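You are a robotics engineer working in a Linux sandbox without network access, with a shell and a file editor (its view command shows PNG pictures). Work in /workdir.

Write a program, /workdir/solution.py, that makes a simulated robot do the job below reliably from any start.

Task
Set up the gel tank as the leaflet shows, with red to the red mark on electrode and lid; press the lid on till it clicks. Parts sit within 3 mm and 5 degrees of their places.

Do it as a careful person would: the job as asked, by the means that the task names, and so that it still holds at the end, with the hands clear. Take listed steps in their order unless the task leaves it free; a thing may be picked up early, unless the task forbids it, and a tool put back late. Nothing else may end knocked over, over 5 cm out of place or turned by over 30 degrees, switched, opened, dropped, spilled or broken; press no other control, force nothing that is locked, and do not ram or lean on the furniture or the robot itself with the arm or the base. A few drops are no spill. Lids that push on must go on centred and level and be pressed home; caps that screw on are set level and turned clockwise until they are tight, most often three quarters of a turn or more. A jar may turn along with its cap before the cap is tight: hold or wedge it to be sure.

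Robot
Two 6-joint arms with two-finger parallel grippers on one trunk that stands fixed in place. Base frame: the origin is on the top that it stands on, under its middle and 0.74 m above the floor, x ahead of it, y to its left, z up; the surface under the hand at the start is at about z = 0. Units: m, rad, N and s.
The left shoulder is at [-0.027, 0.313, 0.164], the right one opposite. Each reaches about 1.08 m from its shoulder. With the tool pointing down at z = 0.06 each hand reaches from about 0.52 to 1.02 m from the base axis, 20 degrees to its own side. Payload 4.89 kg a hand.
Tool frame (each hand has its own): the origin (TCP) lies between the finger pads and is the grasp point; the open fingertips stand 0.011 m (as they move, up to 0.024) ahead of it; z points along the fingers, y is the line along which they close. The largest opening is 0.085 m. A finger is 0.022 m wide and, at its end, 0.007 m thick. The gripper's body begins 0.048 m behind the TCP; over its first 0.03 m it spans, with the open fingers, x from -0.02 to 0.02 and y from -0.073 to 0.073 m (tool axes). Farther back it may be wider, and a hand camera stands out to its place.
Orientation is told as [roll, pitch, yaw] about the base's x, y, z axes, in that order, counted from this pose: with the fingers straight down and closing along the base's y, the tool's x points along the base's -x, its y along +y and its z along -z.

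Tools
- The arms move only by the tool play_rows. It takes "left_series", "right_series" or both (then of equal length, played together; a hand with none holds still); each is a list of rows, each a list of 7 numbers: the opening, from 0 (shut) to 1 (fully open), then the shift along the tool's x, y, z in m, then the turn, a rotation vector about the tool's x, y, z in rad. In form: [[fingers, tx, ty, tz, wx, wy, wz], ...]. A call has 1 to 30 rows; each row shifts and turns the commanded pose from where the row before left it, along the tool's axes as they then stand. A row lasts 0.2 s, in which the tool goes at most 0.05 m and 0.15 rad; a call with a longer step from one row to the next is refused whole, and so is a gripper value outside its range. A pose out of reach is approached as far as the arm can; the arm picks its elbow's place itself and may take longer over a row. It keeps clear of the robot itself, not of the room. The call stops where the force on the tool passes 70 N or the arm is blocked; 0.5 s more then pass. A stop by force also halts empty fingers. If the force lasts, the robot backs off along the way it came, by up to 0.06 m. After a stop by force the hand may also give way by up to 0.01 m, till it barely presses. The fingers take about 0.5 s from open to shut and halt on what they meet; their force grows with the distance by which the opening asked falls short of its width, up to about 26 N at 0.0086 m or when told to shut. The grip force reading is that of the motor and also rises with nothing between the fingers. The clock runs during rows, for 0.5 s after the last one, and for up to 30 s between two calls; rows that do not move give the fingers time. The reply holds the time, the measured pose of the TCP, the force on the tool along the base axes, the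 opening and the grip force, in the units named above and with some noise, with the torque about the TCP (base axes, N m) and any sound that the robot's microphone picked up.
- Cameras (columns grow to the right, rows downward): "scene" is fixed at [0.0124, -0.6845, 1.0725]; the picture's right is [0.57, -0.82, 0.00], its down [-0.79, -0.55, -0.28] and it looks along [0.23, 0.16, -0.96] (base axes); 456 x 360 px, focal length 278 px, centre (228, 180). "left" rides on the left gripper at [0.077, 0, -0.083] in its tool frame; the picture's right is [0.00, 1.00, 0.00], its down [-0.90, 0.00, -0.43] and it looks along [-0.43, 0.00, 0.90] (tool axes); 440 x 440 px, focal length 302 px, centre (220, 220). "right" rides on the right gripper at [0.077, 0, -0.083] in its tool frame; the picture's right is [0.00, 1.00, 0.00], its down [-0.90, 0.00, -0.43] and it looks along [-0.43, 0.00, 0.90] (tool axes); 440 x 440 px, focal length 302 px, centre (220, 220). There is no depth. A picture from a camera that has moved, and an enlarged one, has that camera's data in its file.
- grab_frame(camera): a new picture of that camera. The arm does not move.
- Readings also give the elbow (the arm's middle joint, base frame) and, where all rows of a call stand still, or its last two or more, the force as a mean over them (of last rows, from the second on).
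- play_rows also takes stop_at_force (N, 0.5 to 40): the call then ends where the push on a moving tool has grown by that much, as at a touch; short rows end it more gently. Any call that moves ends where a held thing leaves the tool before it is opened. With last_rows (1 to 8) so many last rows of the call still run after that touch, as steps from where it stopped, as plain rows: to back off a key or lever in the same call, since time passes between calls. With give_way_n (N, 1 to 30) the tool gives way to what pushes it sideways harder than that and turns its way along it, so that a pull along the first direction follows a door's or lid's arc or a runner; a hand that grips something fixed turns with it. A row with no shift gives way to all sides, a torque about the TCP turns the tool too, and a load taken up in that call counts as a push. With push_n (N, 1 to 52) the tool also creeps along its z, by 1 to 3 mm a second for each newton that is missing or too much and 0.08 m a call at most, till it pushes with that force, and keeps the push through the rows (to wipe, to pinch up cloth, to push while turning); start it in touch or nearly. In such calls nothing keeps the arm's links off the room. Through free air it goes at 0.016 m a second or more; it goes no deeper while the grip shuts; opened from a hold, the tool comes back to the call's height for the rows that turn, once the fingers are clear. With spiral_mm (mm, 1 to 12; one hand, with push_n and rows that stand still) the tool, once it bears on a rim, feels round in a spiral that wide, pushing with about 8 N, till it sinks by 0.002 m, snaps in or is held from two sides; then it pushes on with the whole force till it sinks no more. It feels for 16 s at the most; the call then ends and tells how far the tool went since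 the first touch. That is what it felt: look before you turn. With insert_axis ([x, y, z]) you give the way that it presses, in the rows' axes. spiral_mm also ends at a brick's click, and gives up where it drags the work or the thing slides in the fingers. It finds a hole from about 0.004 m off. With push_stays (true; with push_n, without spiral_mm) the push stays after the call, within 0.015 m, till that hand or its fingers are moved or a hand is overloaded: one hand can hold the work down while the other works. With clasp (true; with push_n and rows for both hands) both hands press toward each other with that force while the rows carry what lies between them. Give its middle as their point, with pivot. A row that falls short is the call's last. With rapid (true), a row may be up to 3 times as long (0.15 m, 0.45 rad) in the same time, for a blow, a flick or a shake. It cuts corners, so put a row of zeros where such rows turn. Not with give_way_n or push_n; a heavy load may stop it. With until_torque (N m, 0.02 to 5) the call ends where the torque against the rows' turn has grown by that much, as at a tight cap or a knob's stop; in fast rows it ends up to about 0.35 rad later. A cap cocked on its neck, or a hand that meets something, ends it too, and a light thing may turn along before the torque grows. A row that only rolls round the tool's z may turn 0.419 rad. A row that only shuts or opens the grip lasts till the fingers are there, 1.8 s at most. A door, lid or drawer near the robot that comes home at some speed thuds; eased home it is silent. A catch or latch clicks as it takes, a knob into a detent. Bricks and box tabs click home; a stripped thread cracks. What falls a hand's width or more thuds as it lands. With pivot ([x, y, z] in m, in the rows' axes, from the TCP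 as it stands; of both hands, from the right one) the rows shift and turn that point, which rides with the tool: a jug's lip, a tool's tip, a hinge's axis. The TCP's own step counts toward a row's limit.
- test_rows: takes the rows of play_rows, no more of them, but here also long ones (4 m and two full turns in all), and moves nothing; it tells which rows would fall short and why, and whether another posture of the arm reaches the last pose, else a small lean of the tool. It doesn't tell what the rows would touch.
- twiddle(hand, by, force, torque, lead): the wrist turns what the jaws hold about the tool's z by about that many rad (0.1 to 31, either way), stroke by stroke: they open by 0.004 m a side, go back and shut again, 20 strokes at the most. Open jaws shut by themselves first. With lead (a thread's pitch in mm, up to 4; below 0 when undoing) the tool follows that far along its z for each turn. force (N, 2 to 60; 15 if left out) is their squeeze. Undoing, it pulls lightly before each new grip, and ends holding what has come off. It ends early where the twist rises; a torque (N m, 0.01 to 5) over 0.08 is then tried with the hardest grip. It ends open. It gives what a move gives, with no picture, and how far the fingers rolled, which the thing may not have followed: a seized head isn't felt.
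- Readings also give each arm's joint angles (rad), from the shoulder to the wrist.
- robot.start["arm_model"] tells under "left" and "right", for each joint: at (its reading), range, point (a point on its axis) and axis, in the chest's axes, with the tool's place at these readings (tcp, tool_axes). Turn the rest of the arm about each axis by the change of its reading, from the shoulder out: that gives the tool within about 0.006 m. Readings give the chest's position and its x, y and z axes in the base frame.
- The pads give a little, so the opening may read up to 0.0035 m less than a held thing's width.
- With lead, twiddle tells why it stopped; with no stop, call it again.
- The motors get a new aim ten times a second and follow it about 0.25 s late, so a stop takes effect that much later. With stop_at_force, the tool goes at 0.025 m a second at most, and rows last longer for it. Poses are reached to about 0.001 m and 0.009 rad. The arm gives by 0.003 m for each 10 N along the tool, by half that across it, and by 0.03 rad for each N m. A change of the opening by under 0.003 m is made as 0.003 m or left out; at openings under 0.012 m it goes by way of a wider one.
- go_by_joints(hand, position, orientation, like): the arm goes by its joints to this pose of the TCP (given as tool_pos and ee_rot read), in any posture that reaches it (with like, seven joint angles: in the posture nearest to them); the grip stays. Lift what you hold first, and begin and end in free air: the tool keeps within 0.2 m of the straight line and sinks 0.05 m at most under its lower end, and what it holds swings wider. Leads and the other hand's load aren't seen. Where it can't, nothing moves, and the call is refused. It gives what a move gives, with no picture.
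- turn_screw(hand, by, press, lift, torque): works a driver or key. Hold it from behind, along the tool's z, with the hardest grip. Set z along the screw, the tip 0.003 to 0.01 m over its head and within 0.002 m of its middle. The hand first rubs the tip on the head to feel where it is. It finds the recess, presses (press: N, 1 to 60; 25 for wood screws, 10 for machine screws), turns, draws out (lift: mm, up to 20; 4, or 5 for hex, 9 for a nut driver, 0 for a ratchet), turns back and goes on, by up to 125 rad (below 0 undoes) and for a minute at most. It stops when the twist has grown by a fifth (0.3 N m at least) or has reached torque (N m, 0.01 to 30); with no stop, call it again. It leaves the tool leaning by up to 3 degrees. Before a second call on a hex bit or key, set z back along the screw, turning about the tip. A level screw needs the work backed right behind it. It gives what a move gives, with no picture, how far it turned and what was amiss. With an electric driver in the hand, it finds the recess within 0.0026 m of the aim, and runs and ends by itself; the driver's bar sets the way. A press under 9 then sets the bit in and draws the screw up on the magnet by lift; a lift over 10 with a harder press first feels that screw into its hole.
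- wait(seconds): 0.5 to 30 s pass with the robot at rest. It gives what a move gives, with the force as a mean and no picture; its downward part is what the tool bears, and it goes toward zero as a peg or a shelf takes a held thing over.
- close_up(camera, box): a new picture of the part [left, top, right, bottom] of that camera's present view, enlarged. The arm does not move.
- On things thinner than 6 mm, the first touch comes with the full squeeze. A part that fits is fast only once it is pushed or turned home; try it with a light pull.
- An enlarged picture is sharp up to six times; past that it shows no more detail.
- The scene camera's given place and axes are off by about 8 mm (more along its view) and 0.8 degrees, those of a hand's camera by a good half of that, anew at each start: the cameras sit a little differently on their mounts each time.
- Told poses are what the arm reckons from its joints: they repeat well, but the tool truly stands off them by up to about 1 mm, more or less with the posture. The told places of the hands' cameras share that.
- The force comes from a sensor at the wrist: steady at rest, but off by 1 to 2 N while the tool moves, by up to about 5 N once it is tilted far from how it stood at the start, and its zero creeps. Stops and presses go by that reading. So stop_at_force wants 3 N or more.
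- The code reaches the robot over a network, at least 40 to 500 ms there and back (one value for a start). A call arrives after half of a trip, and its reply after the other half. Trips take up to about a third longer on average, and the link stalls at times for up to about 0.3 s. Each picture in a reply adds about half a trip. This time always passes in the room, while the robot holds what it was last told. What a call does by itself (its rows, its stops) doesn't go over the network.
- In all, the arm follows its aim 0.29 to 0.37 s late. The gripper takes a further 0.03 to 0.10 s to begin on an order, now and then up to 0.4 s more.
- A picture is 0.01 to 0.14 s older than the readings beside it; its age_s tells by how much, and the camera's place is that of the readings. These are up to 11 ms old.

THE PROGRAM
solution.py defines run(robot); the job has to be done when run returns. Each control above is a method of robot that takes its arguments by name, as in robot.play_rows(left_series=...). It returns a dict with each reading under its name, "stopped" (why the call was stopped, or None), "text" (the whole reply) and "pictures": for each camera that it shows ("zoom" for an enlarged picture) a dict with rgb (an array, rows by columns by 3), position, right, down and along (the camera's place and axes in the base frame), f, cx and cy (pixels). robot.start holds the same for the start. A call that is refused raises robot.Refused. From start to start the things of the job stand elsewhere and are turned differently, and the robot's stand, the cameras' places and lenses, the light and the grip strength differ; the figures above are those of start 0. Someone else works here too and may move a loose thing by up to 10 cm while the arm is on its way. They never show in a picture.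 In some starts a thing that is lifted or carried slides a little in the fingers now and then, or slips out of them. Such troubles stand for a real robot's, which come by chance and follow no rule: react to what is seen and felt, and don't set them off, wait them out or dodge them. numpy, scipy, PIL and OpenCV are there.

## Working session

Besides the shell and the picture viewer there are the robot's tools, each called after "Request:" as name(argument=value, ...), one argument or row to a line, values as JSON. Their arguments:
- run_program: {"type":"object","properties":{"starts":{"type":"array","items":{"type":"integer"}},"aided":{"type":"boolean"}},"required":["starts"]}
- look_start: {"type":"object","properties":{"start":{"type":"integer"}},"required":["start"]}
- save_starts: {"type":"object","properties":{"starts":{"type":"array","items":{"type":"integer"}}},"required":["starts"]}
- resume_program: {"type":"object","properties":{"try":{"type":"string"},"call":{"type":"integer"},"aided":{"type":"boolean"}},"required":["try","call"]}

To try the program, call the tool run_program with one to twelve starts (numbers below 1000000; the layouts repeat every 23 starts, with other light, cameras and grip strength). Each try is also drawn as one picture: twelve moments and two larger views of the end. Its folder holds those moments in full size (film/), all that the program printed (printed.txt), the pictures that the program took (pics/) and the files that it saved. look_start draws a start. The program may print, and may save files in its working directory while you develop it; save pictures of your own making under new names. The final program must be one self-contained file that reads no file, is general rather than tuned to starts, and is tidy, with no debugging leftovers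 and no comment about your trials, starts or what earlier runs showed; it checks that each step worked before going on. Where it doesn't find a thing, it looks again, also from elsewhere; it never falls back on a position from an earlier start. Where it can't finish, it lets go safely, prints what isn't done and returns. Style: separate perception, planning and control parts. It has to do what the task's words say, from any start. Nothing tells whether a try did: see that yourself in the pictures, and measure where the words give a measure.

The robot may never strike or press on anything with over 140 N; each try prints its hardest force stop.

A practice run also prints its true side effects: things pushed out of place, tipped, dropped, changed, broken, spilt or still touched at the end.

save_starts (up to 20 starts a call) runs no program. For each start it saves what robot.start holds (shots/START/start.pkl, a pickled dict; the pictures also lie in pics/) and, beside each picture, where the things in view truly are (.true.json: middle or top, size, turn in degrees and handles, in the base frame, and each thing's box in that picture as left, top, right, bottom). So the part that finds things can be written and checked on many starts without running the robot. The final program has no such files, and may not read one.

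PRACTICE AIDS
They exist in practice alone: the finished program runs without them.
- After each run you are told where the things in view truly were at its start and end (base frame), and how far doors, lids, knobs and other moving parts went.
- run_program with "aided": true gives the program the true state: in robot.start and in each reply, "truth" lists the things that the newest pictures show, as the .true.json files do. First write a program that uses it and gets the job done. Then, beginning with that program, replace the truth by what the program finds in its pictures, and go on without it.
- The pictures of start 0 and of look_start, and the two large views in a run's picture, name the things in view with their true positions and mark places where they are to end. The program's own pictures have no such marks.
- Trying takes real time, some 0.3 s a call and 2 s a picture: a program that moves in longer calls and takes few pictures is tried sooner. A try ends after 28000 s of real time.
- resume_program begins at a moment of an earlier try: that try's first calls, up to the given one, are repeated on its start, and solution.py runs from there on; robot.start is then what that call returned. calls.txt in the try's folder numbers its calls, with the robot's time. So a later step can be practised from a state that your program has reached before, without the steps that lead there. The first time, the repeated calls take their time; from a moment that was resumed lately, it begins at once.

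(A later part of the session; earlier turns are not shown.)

View /workdir/dev/m.png

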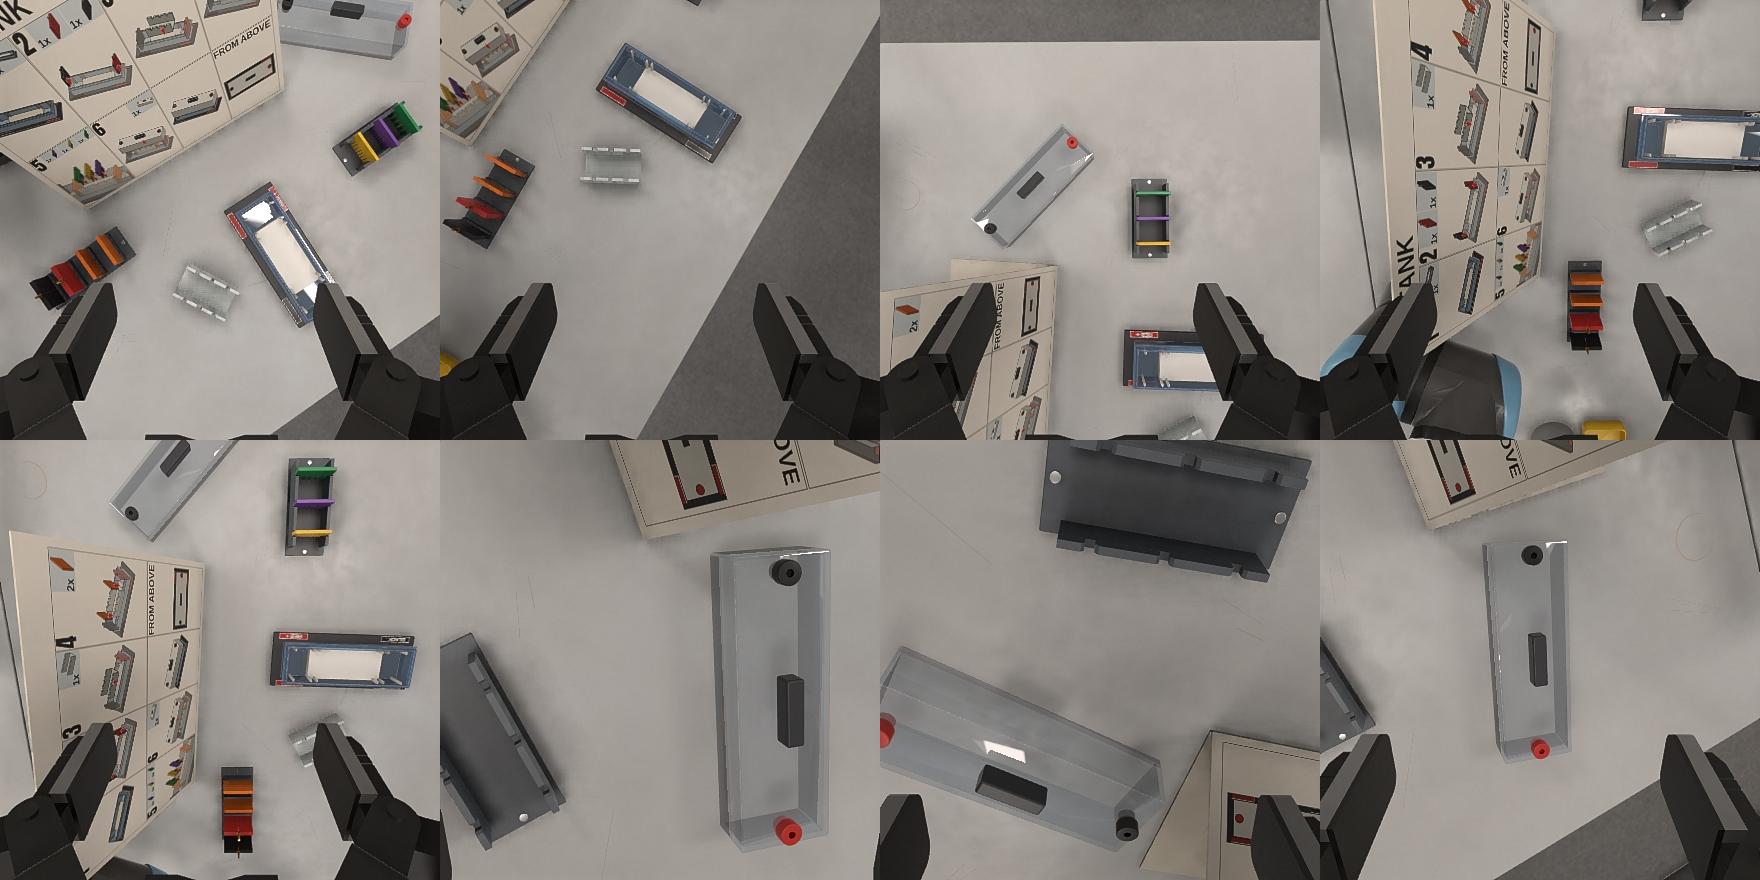

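```bash
cd /workdir; wc -l src/*; cat dev/build.sh; cat src/00_head.py src/10_geometry.py src/20_parts.py
```

```text
    13 src/00_head.py
    77 src/10_geometry.py
   283 src/20_parts.py
   370 src/30_perception.py
   243 src/35_scene.py
   173 src/40_arm.py
   438 src/45_planner.py
   100 src/50_hand.py
   431 src/60_job.py
  2128 total
#!/bin/bash
# usage: build.sh            -> final program
#        build.sh dev [expr] -> with logging wrapper; expr(r) gives the parts to drop on purpose
cd /workdir; cat src/*.py > solution.py
if [ "$1" = dev ]; then cat dev/wrap.py >> solution.py; echo "CHOOSE = lambda r: ${2:-[]}" >> solution.py; fi
python3 -c "exec(open('solution.py').read())" && wc -l solution.py
"""Sets up a gel tank: electrodes, carrier, casting gates, combs and lid."""

import itertools
from collections import Counter
from dataclasses import dataclass
from functools import cache, cached_property

import cv2
import numpy as np
from scipy.optimize import least_squares, linear_sum_assignment
from scipy.spatial.transform import Rotation

MM = 1e-3


# ---------------------------------------------------------------------------
# Geometry
# ---------------------------------------------------------------------------

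def rot(axis, angle):
    """Turn about the x, y or z axis (0, 1, 2); a list of angles gives a stack."""
    angle = np.asarray(angle, float)
    c, s = np.cos(angle), np.sin(angle)
    i, j = (axis + 1) % 3, (axis + 2) % 3
    m = np.zeros(angle.shape + (3, 3))
    m[..., axis, axis] = 1.0
    m[..., i, i], m[..., j, j], m[..., j, i], m[..., i, j] = c, c, s, -s
    return m


def frame(position=(0.0, 0.0, 0.0), axes=np.eye(3)):
    m = np.eye(4)
    m[:3, :3], m[:3, 3] = axes, position
    return m


def flat_frame(x, y, yaw=0.0, z=0.0):
    return frame((x, y, z), rot(2, yaw))


def turned(axis, angle):
    return frame(axes=rot(axis, angle))


def twist_frame(twist):
    """Frame from a shift and a rotation vector."""
    return frame(twist[:3], cv2.Rodrigues(np.array(twist[3:], float))[0])


def turn_vector(axes):
    return Rotation.from_matrix(axes).as_rotvec()


def inverse(m):
    return frame(-m[:3, :3].T @ m[:3, 3], m[:3, :3].T)


def carry(m, points):
    return np.asarray(points) @ m[:3, :3].T + m[:3, 3]


def raised(m, height):
    return frame((0.0, 0.0, height)) @ m


def yaw_of(m):
    return np.arctan2(m[1, 0], m[0, 0])


def wrap(angle):
    return (angle + np.pi) % (2 * np.pi) - np.pi


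def unit(v):
    return v / (np.linalg.norm(v, axis=-1, keepdims=True) + 1e-12)


def apart(a, b):
    """Distance and angle between two frames."""
    return (np.linalg.norm(a[:3, 3] - b[:3, 3]),
            np.linalg.norm(turn_vector(a[:3, :3].T @ b[:3, :3])))


def between(a, b, step, turn):
    """Frames on the straight way from a (left out) to b."""
    distance, angle = apart(a, b)
    count = int(max(1, np.ceil(distance / step), np.ceil(angle / turn)))
    spin = turn_vector(a[:3, :3].T @ b[:3, :3])
    return [frame(a[:3, 3] + (b[:3, 3] - a[:3, 3]) * t, a[:3, :3] @ cv2.Rodrigues(spin * t)[0])
            for t in np.arange(1, count + 1) / count]


# ---------------------------------------------------------------------------
# The things of the job, measured in mm. Each has its origin under its middle
# and z up; the tank's and the lid's x points to the red end, a plate's x
# through its faces.
# ---------------------------------------------------------------------------

CHANNELS = (None, "any", "light", "dark", "warm", "red", "orange", "yellow", "green", "blue", "purple")
SIDES = (-1, 1)


def span(extent):
    """A range as (low, high); a single number n stands for -n..n."""
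    return (-extent, extent) if np.isscalar(extent) else tuple(sorted(extent))


def block(x, y, z):
    """A box as its middle and its half sizes, in m."""
    spans = np.array([span(x), span(y), span(z)]) * MM
    return np.array([spans.mean(axis=1), (spans[:, 1] - spans[:, 0]) / 2])


def corners(box):
    return box[0] + box[1] * np.array(list(itertools.product(SIDES, repeat=3)))


def rectangle(u, v):
    (u0, u1), (v0, v1) = span(u), span(v)
    return [(u0, v0), (u1, v0), (u1, v1), (u0, v1)]


def circle(u, radius):
    return [(u + radius * np.cos(a), radius * np.sin(a)) for a in np.arange(16) * np.pi / 8]


def prism(outline, extent, rim="any", crease="any", axis=2, step=3.0, foot=True, rounding=0.0):
    """Points on the edges of an anticlockwise outline drawn out along an axis.

    Each row holds a point, the normals of the two faces that meet there, the channels
    in which the edge shows with one and with both faces in view, and its radius.
    """
    outline, (low, high), rows = np.array(outline, float), span(extent), []
    sides = np.roll(outline, -1, axis=0) - outline
    normals = np.c_[unit(sides[:, ::-1] * (1, -1)), np.zeros(len(sides))]

    def add(start, end, first, second):
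        count = max(int(round(np.linalg.norm(end - start) / step)), 1 if len(outline) > 4 else 3)
        for t in (np.arange(count) + 0.5) / count:
            rows.append([(start + t * (end - start)) * MM, first, second])

    for i, (point, side) in enumerate(zip(outline, sides)):
        for level, facing in ((high, 1), (low, -1))[:1 + foot]:
            add(np.r_[point, level], np.r_[point + side, level], normals[i], (0, 0, facing))
        if high > low and np.cross(normals[i - 1], normals[i])[2] > 0:
            add(np.r_[point, low], np.r_[point, high], normals[i - 1], normals[i])
    rows = np.roll(np.array(rows), axis + 1, axis=2).reshape(-1, 9)
    return np.c_[rows, np.tile((CHANNELS.index(rim), CHANNELS.index(crease), rounding * MM), (len(rows), 1))]


def rim_probes(channel, x, y, z, margin, count):
    """Probes across the outline of a rectangle: (channel, point inside, point outside)."""
    long = [(channel, (u, s * (y - margin), z), (u, s * (y + margin), z))
            for s in SIDES for u in np.linspace(-x + 2 * margin, x - 2 * margin, count)]
    return long + [(channel, (s * (x - margin), v, z), (s * (x + margin), v, z))
                   for s in SIDES for v in (-y / 2, y / 2)]


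@dataclass(frozen=True, eq=False)
class Pinch:
    """A piece of a part that the fingers can close on, along one of the part's axes."""
    piece: np.ndarray
    axis: int
    opening: float
    penalty: float = 0.0

    @property
    def width(self):
        return 2 * self.piece[1, self.axis]


@dataclass(frozen=True, eq=False)
class Shape:
    solids: list                # boxes that make up the thing
    edges: np.ndarray           # rows of prism()
    probes: list = ()           # contrasts that tell it from above, see rim_probes()
    enough: float = 0.0         # the probes' least sum where the thing stands
    sure: float = 0.55          # least share of its edges that pictures must bear out
    paints: list = ()           # (box, channel, weight) for telling it in any attitude
    pinches: list = ()
    rests: list = ()            # attitudes in which it may be put down on the bench
    twins: list = ()            # turns about its middle that leave it looking the same
    falls: list = ()            # other attitudes that a first look may take for the same
    hides: bool = True          # whether its solids are true enough to tell what it hides
    clear: bool = False         # whether the tank shows through it

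    @cached_property
    def hull(self):
        return np.vstack([corners(box) for box in self.solids])

    @cached_property
    def bounds(self):
        return block(*(np.c_[self.hull.min(axis=0), self.hull.max(axis=0)] / MM))

    def alike(self, pose):
        """The frames that stand for the same placing as this one."""
        middle = frame(self.bounds[0])
        return [pose] + [pose @ middle @ twin @ inverse(middle) for twin in self.twins]


UPRIGHT, HALF_TURN = np.eye(4), turned(2, np.pi)
LYING = [turned(1, s * np.pi / 2) for s in SIDES]


def rolled(angle, height):
    """A turn about a line along x at a height."""
    return frame((0, 0, height * MM)) @ turned(0, angle) @ frame((0, 0, -height * MM))


def tank_shape():
    solids = [block(125, 50, (0, 10)), block(106, 32, (10, 14)), block(63.5, 28.5, (14, 26))]
    base = prism(rectangle(125, 50), (1, 10), "dark", None, step=5, rounding=1.5)
    edges = [base[np.abs(np.abs(base[:, 0]) - 90 * MM) > 27 * MM],     # not beside the labels
             prism(rectangle(111.2, 37.1), (40, 40), "blue", None, step=5, foot=False),
             prism(rectangle(63.5, 28.5), (26, 26), "light", "light", step=5, foot=False)]
    probes = rim_probes("dark", 125, 50, 10, 7, 4)
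    for s in SIDES:
        solids += [block(106, (s * 28.5, s * 32), (10, 48)), block((s * 102.5, s * 106), 32, (10, 48)),
                   block(111, (s * 32, s * 37), (35, 40)), block((s * 106, s * 111), 37, (35, 40))]
        solids += [block((t * x - 1.75, t * x + 1.75), (s * 24, s * 28.5), (14, 46))
                   for t in SIDES for x in (52.3, 62.3, 92)]
        probes += [("red", (x, s * 43, 10), (-x, s * 43, 10)) for x in (75, 90, 105)]
        probes += [("light", (s * 45, y, 26), (s * 85, y, 14)) for y in (-12, 12)]
        probes += [("blue", (s * 85, y, 14), (s * 30, y, 26)) for y in (-12, 12)]
    labels = [(block((67, 113), (s * 40, s * 47), (10, 10.5)), "red", 1) for s in SIDES]
    return Shape(solids, np.vstack(edges), probes, 12, paints=labels + [(block(125, 50, (0, 10)), "black", 1)])


def rack_shape(length, solids, slots, colours):
    probes = rim_probes("dark", length, 31, 4, 7, 3)
    probes += [(colour, (x, s * y, 45), (x, s * 60, 4))
               for colour in colours for x in slots for s in SIDES for y in (8, 20)]
    solids = [block(length, 31, (0, 4))] + solids
    return Shape(solids, prism(rectangle(length, 31), (0, 4), "dark", None, step=4), probes, 17,
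                 paints=[(box, "black", 1) for box in solids], twins=[HALF_TURN])


def plate_pinches(thickness, z, opening):
    body = block(thickness / 2, 28, z)
    return [Pinch(body, 0, opening), Pinch(body, 1, 0.070, 0.02)]


def electrode_shape(channel):
    body, pin = block(4, 28, (0, 52)), block(2.3, 2.3, (52, 67))
    edges = [prism(rectangle(4, 28), (0, 52), channel if channel == "red" else "any"),
             prism(circle(0, 3.8), (52, 53.5), "yellow", None),
             prism(circle(0, 2), (54, 65.5), "yellow", None, step=2, foot=False)]
    return Shape([body, pin], np.vstack(edges), paints=[(body, channel, 1), (pin, "yellow", 6)],
                 pinches=plate_pinches(8, (0, 52), 0.026) + [Pinch(body, 2, 0.085, 0.04)],
                 rests=[UPRIGHT] + LYING, twins=[HALF_TURN])


def gate_shape():
    body = block(3, 28, (0, 42))
    return Shape([body], prism(rectangle(3, 28), (0, 42), "orange"), paints=[(body, "orange", 1)],
                 pinches=plate_pinches(6, (0, 42), 0.022) + [Pinch(body, 2, 0.056, 0.04)],
                 rests=[UPRIGHT] + LYING, twins=[turned(axis, np.pi) for axis in range(3)])


def comb_shape(channel):
    spine, teeth = block(2.5, 28, (22.5, 44)), block(1, 22.5, (0, 22.5))
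    return Shape([spine, teeth], prism(rectangle(2.5, 28), (22.5, 44), channel),
                 paints=[(spine, channel, 1), (teeth, channel, 0.5)],
                 pinches=plate_pinches(5, (22.5, 44), 0.019) + [Pinch(block(1, 22.5, (0, 44)), 2, 0.058, 0.05)],
                 rests=LYING, twins=[HALF_TURN])


def carrier_shape():
    notches = [(x + dx, z) for x in (28, 0, -28)
               for dx, z in ((5, 36), (2.8, 33), (2.8, 28.5), (-2.8, 28.5), (-2.8, 33), (-5, 36))]
    wall = [(z, x) for x, z in [(-50, 0), (50, 0), (50, 36)] + notches + [(-50, 36)]][::-1]
    floor = block(50, 28, (0, 4))
    solids, edges, probes = [floor], [prism(rectangle(50, 23), (0, 4))], []
    pinches = [Pinch(block(50, 28, (0, 36)), 1, 0.074), Pinch(block(50, 19, (0, 4)), 2, 0.022, 0.04)]
    for s in SIDES:
        y = (s * 23, s * 28)
        solids += [block(50, y, (0, 28.5))]
        solids += [block((t * a, t * b), y, (28.5, 36)) for t in SIDES for a, b in ((4, 24), (32, 50))]
        edges += [prism(wall, y, axis=1)]
        probes += [("light", (t * x, s * 25.5, 36), (t * x, s * beside, 36))
                   for t in SIDES for x in (10, 18, 38, 46) for beside in (18, 33)]
        probes += [("light", (x + dx, s * 25.5, 36), (x, s * 25.5, 36))
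                   for x in (-28, 0, 28, -55, 55) for dx in (-11, 11) if abs(x + dx) < 50]
        pinches += [Pinch(block(50, y, (4, 36)), 1, 0.024, 0.015)]
    falls = [rolled(np.pi, 18)] + [frame((0, y * MM, 10 * MM)) @ rolled(s * np.pi / 2, 18)
                                   for s in SIDES for y in (-9, 9)]
    edges = np.vstack(edges)
    seams = np.hypot(np.abs(edges[:, 1]) - 23 * MM, edges[:, 2]) < 0.1 * MM
    return Shape(solids, edges[~seams], probes, 30, pinches=pinches, rests=[UPRIGHT] + LYING,
                 twins=[HALF_TURN], falls=falls)


def lid_shape():
    handle = block(25, 7, (46, 64))
    sockets = [block((s * 91, s * 105), 7, (46, 56)) for s in SIDES]
    edges = [prism(rectangle(111, 37), (0, 46), step=8),
             prism(rectangle(24.8, 7), (46, 64), "dark", None, step=2.5, rounding=1.8),
             prism(circle(-98, 8.8), (46, 56), "dark", None),
             prism(circle(98, 8.8), (46, 56), "red", None)]
    probes = [("warm", outside, inside) for _, inside, outside in rim_probes(None, 111, 37, 46, 12, 3)]
    probes += [("dark", (x, 0, 64), (x, s * 22, 46)) for s in SIDES for x in (-18, 0, 18)]
    probes += [("dark", (s * 18, 0, 64), (s * x, 0, 46)) for s in SIDES for x in (45, 70)]
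    probes += [(channel, (x, 0, 54), (x + dx, s * dy, 46)) for channel, x in (("dark", -98), ("red", 98))
               for s in SIDES for dx, dy in ((0, 22), (-0.2 * x, 18), (-0.3 * x, 5))]
    return Shape([block(111, 37, (0, 46)), handle] + sockets, np.vstack(edges), probes, 20, 0.45,
                 paints=[(handle, "black", 1), (sockets[0], "black", 1), (sockets[1], "red", 2)],
                 pinches=[Pinch(handle, 1, 0.040), Pinch(handle, 0, 0.070, 0.012)],
                 rests=[UPRIGHT], falls=[rolled(a, 53) for a in np.radians(np.arange(-120, 121, 15))], clear=True)


# A leaflet's origin is the middle of its lower front edge; its face leans back along y.
LEAFLET_WIDTH, LEAFLET_SIDE = 420, [(0, 0), (193, 0), (155, 265)]


def leaflet_shape():
    x, slope = LEAFLET_WIDTH / 2, np.r_[0, LEAFLET_SIDE[2]]
    probes = [("warm", np.r_[u, 0, 0] + 0.05 * slope, (u, -18, 0)) for u in np.linspace(20 - x, x - 20, 10)]
    probes += [("warm", np.r_[s * (x - 14), 0, 0] + t * slope, np.r_[s * (x + 18), 0, 0] + t * slope)
               for s in SIDES for t in (0.05, 0.2, 0.35, 0.5, 0.7, 0.9)]
    edges = prism(LEAFLET_SIDE, x, "warm", "warm", axis=0, step=8)
    on_face = np.abs(edges[:, 1:3] @ unit(slope[:0:-1] * (1, -1))) < MM
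    steps = [block(x, (t * slope[1], 193 - 38 * t), (t * slope[2], (t + 0.1) * slope[2])) for t in np.arange(10) / 10]
    return Shape(steps, edges[on_face], probes, 12, 0.35, hides=False)


PLATE_SLOTS, COMB_SLOTS = (-63, -21, 21, 63), (-42, 0, 42)
SHAPES = {
    "leaflet": leaflet_shape(),
    "tank": tank_shape(),
    "plate rack": rack_shape(
        87, [block((x + s * 4.3, x + s * 8.3), 28, (4, 16)) for x in PLATE_SLOTS for s in SIDES],
        PLATE_SLOTS, ("red", "orange")),
    "comb rack": rack_shape(
        72, [block(59, (s * 23, s * 28), (4, 28.5)) for s in SIDES]
        + [block((s * a, s * b), (t * 23, t * 28), (28.5, 36))
           for s in SIDES for t in SIDES for a, b in ((4, 38), (46, 59))],
        COMB_SLOTS, ("yellow", "purple", "green")),
    "red electrode": electrode_shape("red"),
    "black electrode": electrode_shape("black"),
    "carrier": carrier_shape(),
    "first gate": gate_shape(),
    "second gate": gate_shape(),
    "purple comb": comb_shape("purple"),
    "yellow comb": comb_shape("yellow"),
    "green comb": comb_shape("green"),
    "lid": lid_shape(),
}

# Each rack's slots, the height at which parts stand in them, and the parts that it keeps.
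RACKS = {
    "plate rack": (PLATE_SLOTS, 4, ("red electrode", "first gate", "second gate", "black electrode")),
    "comb rack": (COMB_SLOTS, 6, ("purple comb", "yellow comb", "green comb")),
}

# The leaflet's steps in their order: the parts of each, and their seats (x, z) in the tank.
STEPS = [
    {"red electrode": (98, 14), "black electrode": (-98, 14)},
    {"carrier": (0, 26)},
    {"first gate": (57.3, 26), "second gate": (-57.3, 26)},
    {"purple comb": (28, 32), "yellow comb": (0, 32), "green comb": (-28, 32)},
    {"lid": (0, 40)},
]
SEATS = {thing: seat for step in STEPS for thing, seat in step.items()}


def seat_of(thing, tank):
    x, z = SEATS[thing]
    return tank @ frame((x * MM, 0.0, z * MM))


def finger_reach(gap):
    """How far the fingertips stand ahead of the TCP at an opening."""
    return 0.0243 - 0.0133 * ((gap - 0.015) / 0.070) ** 2
```

```bash
cd /workdir; cat src/35_scene.py
```

```text
@cache
def paint_spots(shape, channel):
    """Spots on a thing's faces of one colour, each with its normal times its weighted area."""
    rows = []
    for (middle, half), colour, weight in shape.paints:
        for axis, side in itertools.product(range(3), SIDES if colour == channel else ()):
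            ticks = [np.linspace(-1, 1, 2 * int(np.ceil(h / 0.0035)) + 1)[1::2] for h in half]
            ticks[axis] = [side]
            spots = middle + half * np.array(list(itertools.product(*ticks)))
            area = 4 * weight * half.prod() / half[axis] / len(spots)
            rows.append(np.c_[spots, np.tile(side * area * np.eye(3)[axis], (len(spots), 1))])
    return np.vstack(rows)


class Colours:
    """Where pictures show a thing's colours, leaving out what other things account for."""

    def __init__(self, thing, pictures, others, channels=None):
        self.shape, self.views = SHAPES[thing], []
        for picture in pictures:
            depths = picture.depths(others)
            for channel in channels or dict.fromkeys(colour for _, colour, _ in self.shape.paints):
                hulls = [carry(pose, corners(box + [[0], [1.5 * MM]])) for other, pose in others.items()
                         for box, colour, _ in SHAPES[other].paints if colour == channel]
                hulls += [carry(pose, SHAPES[other].hull) for other, pose in others.items() if other == "leaflet"]
                image = np.where(picture.cover(hulls), np.nan, picture.channel(channel))
                self.views.append((picture, depths, channel, image))

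    def cover(self, poses):
        """For each pose, the painted area that shows its colour, and all of it that is in view."""
        found = due = 0.0
        for picture, depths, channel, image in self.views:
            spots = paint_spots(self.shape, channel)
            points = poses[:, None, :3, 3] + spots[:, :3] @ poses[:, :3, :3].transpose(0, 2, 1)
            areas = (spots[:, 3:] @ poses[:, :3, :3].transpose(0, 2, 1) * unit(picture.camera[:3, 3] - points)).sum(-1)
            pixels, depth = picture.project(points)
            values = sample(image, pixels)
            areas = np.where(np.isfinite(values) & (depth < sample(depths, pixels)), areas.clip(0), 0)
            found, due = found + (areas * np.nan_to_num(values)).sum(axis=1), due + areas.sum(axis=1)
        return found, due

    def score(self, poses):
        found, due = self.cover(poses)
        lowest = (poses[:, 2, 3:] + poses[:, 2, :3] @ self.shape.hull.T).min(axis=1)
        return found - 0.5 * due + 0.1 * np.minimum(lowest + MM, 0)

    def clumps(self, middle, radius, count):
        """The points near the middle at which most pictures show a patch of the colours."""
        ticks = np.arange(-radius, radius, 0.006)
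        grid = np.stack(np.meshgrid(middle[0] + ticks, middle[1] + ticks, np.arange(0.004, 0.1, 0.008)), axis=-1)
        grid, heat = grid.reshape(len(ticks), -1, 3), 0.0
        for picture, _, _, image in self.views:
            size, image = picture.focal / picture.project(middle)[1], np.nan_to_num(image)
            patches = cv2.GaussianBlur(image, (0, 0), 0.010 * size) - cv2.GaussianBlur(image, (0, 0), 0.035 * size)
            heat = heat + np.sqrt(np.nan_to_num(sample(patches, picture.project(grid)[0])).clip(0))
        grid, heat, found = grid.reshape(-1, 3), heat.ravel(), []
        while len(found) < count and heat.max() > 0.3:
            found.append(grid[heat.argmax()])
            heat[np.linalg.norm((grid - found[-1])[:, :2], axis=1) < 0.035] = 0
        return found

    def poses_at(self, point, count, random):
        """Poses about a point that cover the colours best, found by trial and betterment."""
        middle = frame(self.shape.bounds[0])

        def scattered(poses, shift, turns):
            moves = np.tile(np.eye(4), (len(poses), 1, 1))
            moves[:, :3, :3] = Rotation.from_rotvec(turns).as_matrix()
            moves[:, :3, 3] = random.normal(0, shift, (len(poses), 3))
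            return poses @ middle @ moves @ inverse(middle)

        poses = scattered(np.tile(frame(point) @ inverse(middle), (1200, 1, 1)), 0.005,
                          Rotation.random(1200, random).as_rotvec())
        poses = poses[np.argsort(-self.score(poses))[:16]]
        for size in np.geomspace(1, 0.08, 16):
            trials = np.repeat(poses, 24, axis=0)
            trials = scattered(trials, 0.005 * size, random.normal(0, 0.25 * size, (len(trials), 3)))
            trials = np.concatenate([poses[:, None], trials.reshape(len(poses), -1, 4, 4)], axis=1)
            scores = self.score(trials.reshape(-1, 4, 4)).reshape(len(poses), -1)
            poses = trials[np.arange(len(poses)), scores.argmax(axis=1)]
        return list(poses[np.argsort(-scores.max(axis=1))[:count]])


def floor_under(thing, pose, places):
    """Height of the face under a part's middle: the bench, or the top of another thing."""
    hull, level = carry(pose, SHAPES[thing].hull), places["tank"][2, 3]
    spot = np.r_[hull[:, :2].mean(axis=0), hull[:, 2].min() + 0.004]
    for other, place in places.items():
        if other not in (thing, "leaflet"):
            depth = first_hit(SHAPES[other].solids, carry(inverse(place), spot), -place[2:3, :3], 0.0)[0]
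            level = max(level, spot[2] - depth) if depth > 0 else level
    return level


def lying_flat(shape, pose, level):
    """The pose laid square on a level if it is nearly so, else None."""
    axis = np.abs(pose[2, :3]).argmax()
    up = pose[:3, axis] * np.sign(pose[2, axis])
    middle = frame(carry(pose, shape.bounds[0]))
    pose = middle @ twist_frame(np.r_[0, 0, 0, np.cross(up, (0, 0, 1))]) @ inverse(middle) @ pose
    height = carry(pose, shape.hull)[:, 2].min() - level
    return raised(pose, -height) if up[2] > np.cos(0.1) and abs(height) < 0.004 else None


class Scene:
    """What is known of the bench: where each thing is, and which parts sit in their seats."""

    def __init__(self):
        self.eye, self.places, self.seated = Eye(), {}, []

    def besides(self, thing):
        return {other: pose for other, pose in self.places.items() if other != thing}

    def note(self, thing, pose):
        """Keeps a thing's place; what sits in the tank goes along with it."""
        for part in self.seated if thing == "tank" else ():
            self.places[part] = pose @ inverse(self.places[thing]) @ self.places[part]
        self.places[thing] = pose

    def accept(self, thing, sighting, leeway=0.0):
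        sure = sighting.support > SHAPES[thing].sure - leeway and sighting.count >= 15
        if sure:
            self.note(thing, sighting.pose)
        return sure

    def confirm(self, thing, pictures, spread):
        """Measures a thing anew about its known place; False if it does not show there."""
        return self.accept(thing, fit(thing, self.places[thing], pictures, spread, self.besides(thing)))

    def red_end_first(self, thing, pose, pictures):
        """The tank's or the lid's pose with x toward its red mark; None if that does not show."""
        poses = np.array([pose, pose @ HALF_TURN])
        others = {other: place for other, place in self.besides(thing).items() if other not in self.seated}
        found, due = Colours(thing, pictures, others, ["red"]).cover(poses)
        shares = found / (due + 3e-5)
        return poses[shares.argmax()] if shares.max() > 0.15 + 2 * shares.min() else None

    def calibrate(self, pictures):
        """Learns how the camera sits, and which way round the tank stands."""
        sighting = calibrate(self.eye, self.places["tank"], pictures, {})
        pose = self.red_end_first("tank", sighting.pose, pictures)
        if pose is None or sighting.support < 0.65:
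            return False
        self.places["tank"], self.eye.slack = pose, MM
        return True

    def upright_guesses(self, thing, pictures, middle, radius):
        """Likely places of a thing that stands upright, and the size of the cells that they lie in."""
        cell = np.clip(np.linalg.norm(SHAPES[thing].bounds[1, :2]) / 34, 0.003, 0.008)
        others = {other: pose for other, pose in self.besides(thing).items()
                  if thing != "tank" or other not in self.seated}
        return Bench(pictures, middle, radius, cell, others).search(thing, 4), cell

    def find(self, thing, pictures, middle, radius, leeway=0.0):
        """Looks for a thing that stands upright on the bench; with leeway, a fair likeness will do."""
        guesses, cell = self.upright_guesses(thing, pictures, middle, radius)
        found = [(score, fit(thing, pose, pictures, flat(1.3 * cell, 0.04), self.besides(thing),
                             give=GIVE + 0.17 * self.eye.slack))
                 for score, pose in guesses if score >= SHAPES[thing].enough * (1 - leeway)]
        if not found:
            return False
        _, best = max(found, key=lambda pair: pair[0] * pair[1].support * np.sqrt(min(pair[1].count, 150)))
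        if thing in ("tank", "lid") and self.eye.slack <= MM:
            best.pose = self.red_end_first(thing, best.pose, pictures)
        return best.pose is not None and self.accept(thing, best, leeway)

    def fill_rack(self, rack, pictures):
        """Tells which part stands in which of a rack's slots; False if they don't show there."""
        slots, height, parts = RACKS[rack]
        poses = [self.places[rack] @ frame((x * MM, 0.0, height * MM)) for x in slots]
        sightings = [[fit(part, pose, pictures, flat(0.002, 0.02), self.places) for pose in poses] for part in parts]
        supports = np.array([[sighting.support for sighting in row] for row in sightings])
        pairs = list(zip(*linear_sum_assignment(supports, maximize=True)))
        if sorted(supports[pair] for pair in pairs)[1] < 0.5:
            return False
        shift = frame(np.median([(sightings[i][j].pose - poses[j])[:3, 3] for i, j in pairs], axis=0))
        self.places[rack] = shift @ self.places[rack]
        self.places.update({parts[i]: shift @ poses[j] for i, j in pairs})
        return True

    def hunt(self, thing, pictures, middle, radius):
        """Looks for a part that may lie in any attitude, anywhere about the middle."""
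        shape, others, random = SHAPES[thing], self.besides(thing), np.random.default_rng(0)
        guesses = [self.places[thing], seat_of(thing, self.places["tank"])]

        def ranked(poses):
            sightings = (fit(thing, pose, pictures, loose(0.004, 0.08), others) for pose in poses)
            return sorted(sightings, key=lambda sighting: (0.2 - sighting.support) * sighting.count ** 0.5)

        if shape.probes:
            guesses += [pose for _, pose in self.upright_guesses(thing, pictures, middle, radius)[0]]
        if shape.paints:
            colours = Colours(thing, pictures, others)
            guesses += [pose for point in colours.clumps(middle, radius, 4)
                        for pose in colours.poses_at(point, 4, random)]
        best = ranked(guesses)[:3]
        best += ranked(sighting.pose @ fall for sighting in best for fall in shape.falls)
        return self.accept(thing, max(best, key=lambda sighting: (sighting.support - 0.4) * sighting.count))

    def settle(self, thing, pictures):
        """Measures a part that may lie askew, from several sides."""
        others = self.besides(thing)
        askew = fit(thing, self.places[thing], pictures, loose(0.002, 0.04), others)
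        pose = lying_flat(SHAPES[thing], askew.pose, floor_under(thing, askew.pose, self.places))
        square = askew if pose is None else fit(thing, pose, pictures, flat(MM, 0.02), others)
        return self.accept(thing, square if square.support > askew.support - 0.07 else askew)

    def in_hand(self, thing, pinch, guess, pictures):
        """Measures a held part, which may have slid or swung between the pads."""
        closing = guess[:3, pinch.axis]
        level = unit(np.cross(closing, (0, 0, 1)))
        spreads = [(0.001, 0.0008, 0.005, 0.006, 0.02, 0.006), (0.002, 0.002, 0.002, 0.006, 0.02, 0.006),
                   (0.003, 0.0015, 0.006, 0.006, 0.03, 0.006), (0.006, 0.001, 0.009, 0.01, 0.12, 0.01)]
        return fit_near_or_far(thing, guess, pictures, spreads, self.besides(thing),
                               np.c_[level, closing, np.cross(level, closing)])

    def tank_below(self, thing, pose, picture):
        """Measures the tank past a part that is held over it."""
        others = self.besides("tank") | ({} if SHAPES[thing].clear else {thing: pose})
        return fit_near_or_far("tank", self.places["tank"], [picture], (flat(0.0008, 0.004), flat(0.003, 0.015)), others)

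    def due(self):
        """The loose parts of the first step that is not done."""
        left = [[thing for thing in step if thing not in self.seated] for step in STEPS]
        return next(filter(None, left), [])

    def sits(self, thing):
        """Whether the part's known place is its seat."""
        shape = SHAPES[thing]
        middle, seat = frame(shape.bounds[0]), seat_of(thing, self.places["tank"])
        misses = [apart(self.places[thing] @ middle, pose @ middle) for pose in shape.alike(seat)]
        return any(distance < 0.003 and angle < 0.06 for distance, angle in misses)

    def bare(self, pictures, middle):
        """A test for points at which the pictures show nothing but the bench."""
        bench = Bench(pictures, middle, 0.6, 0.005, {})
        empty = (np.abs(bench.map("light", 0.0)) < 0.3) & (bench.map("warm", 0.0) < 0.025)

        def test(points):
            return sample(empty.astype(np.float32), ((points[:, :2] - bench.grid[0, 0]) / bench.cell)[None, :, ::-1]) > 0.9
        return test
```

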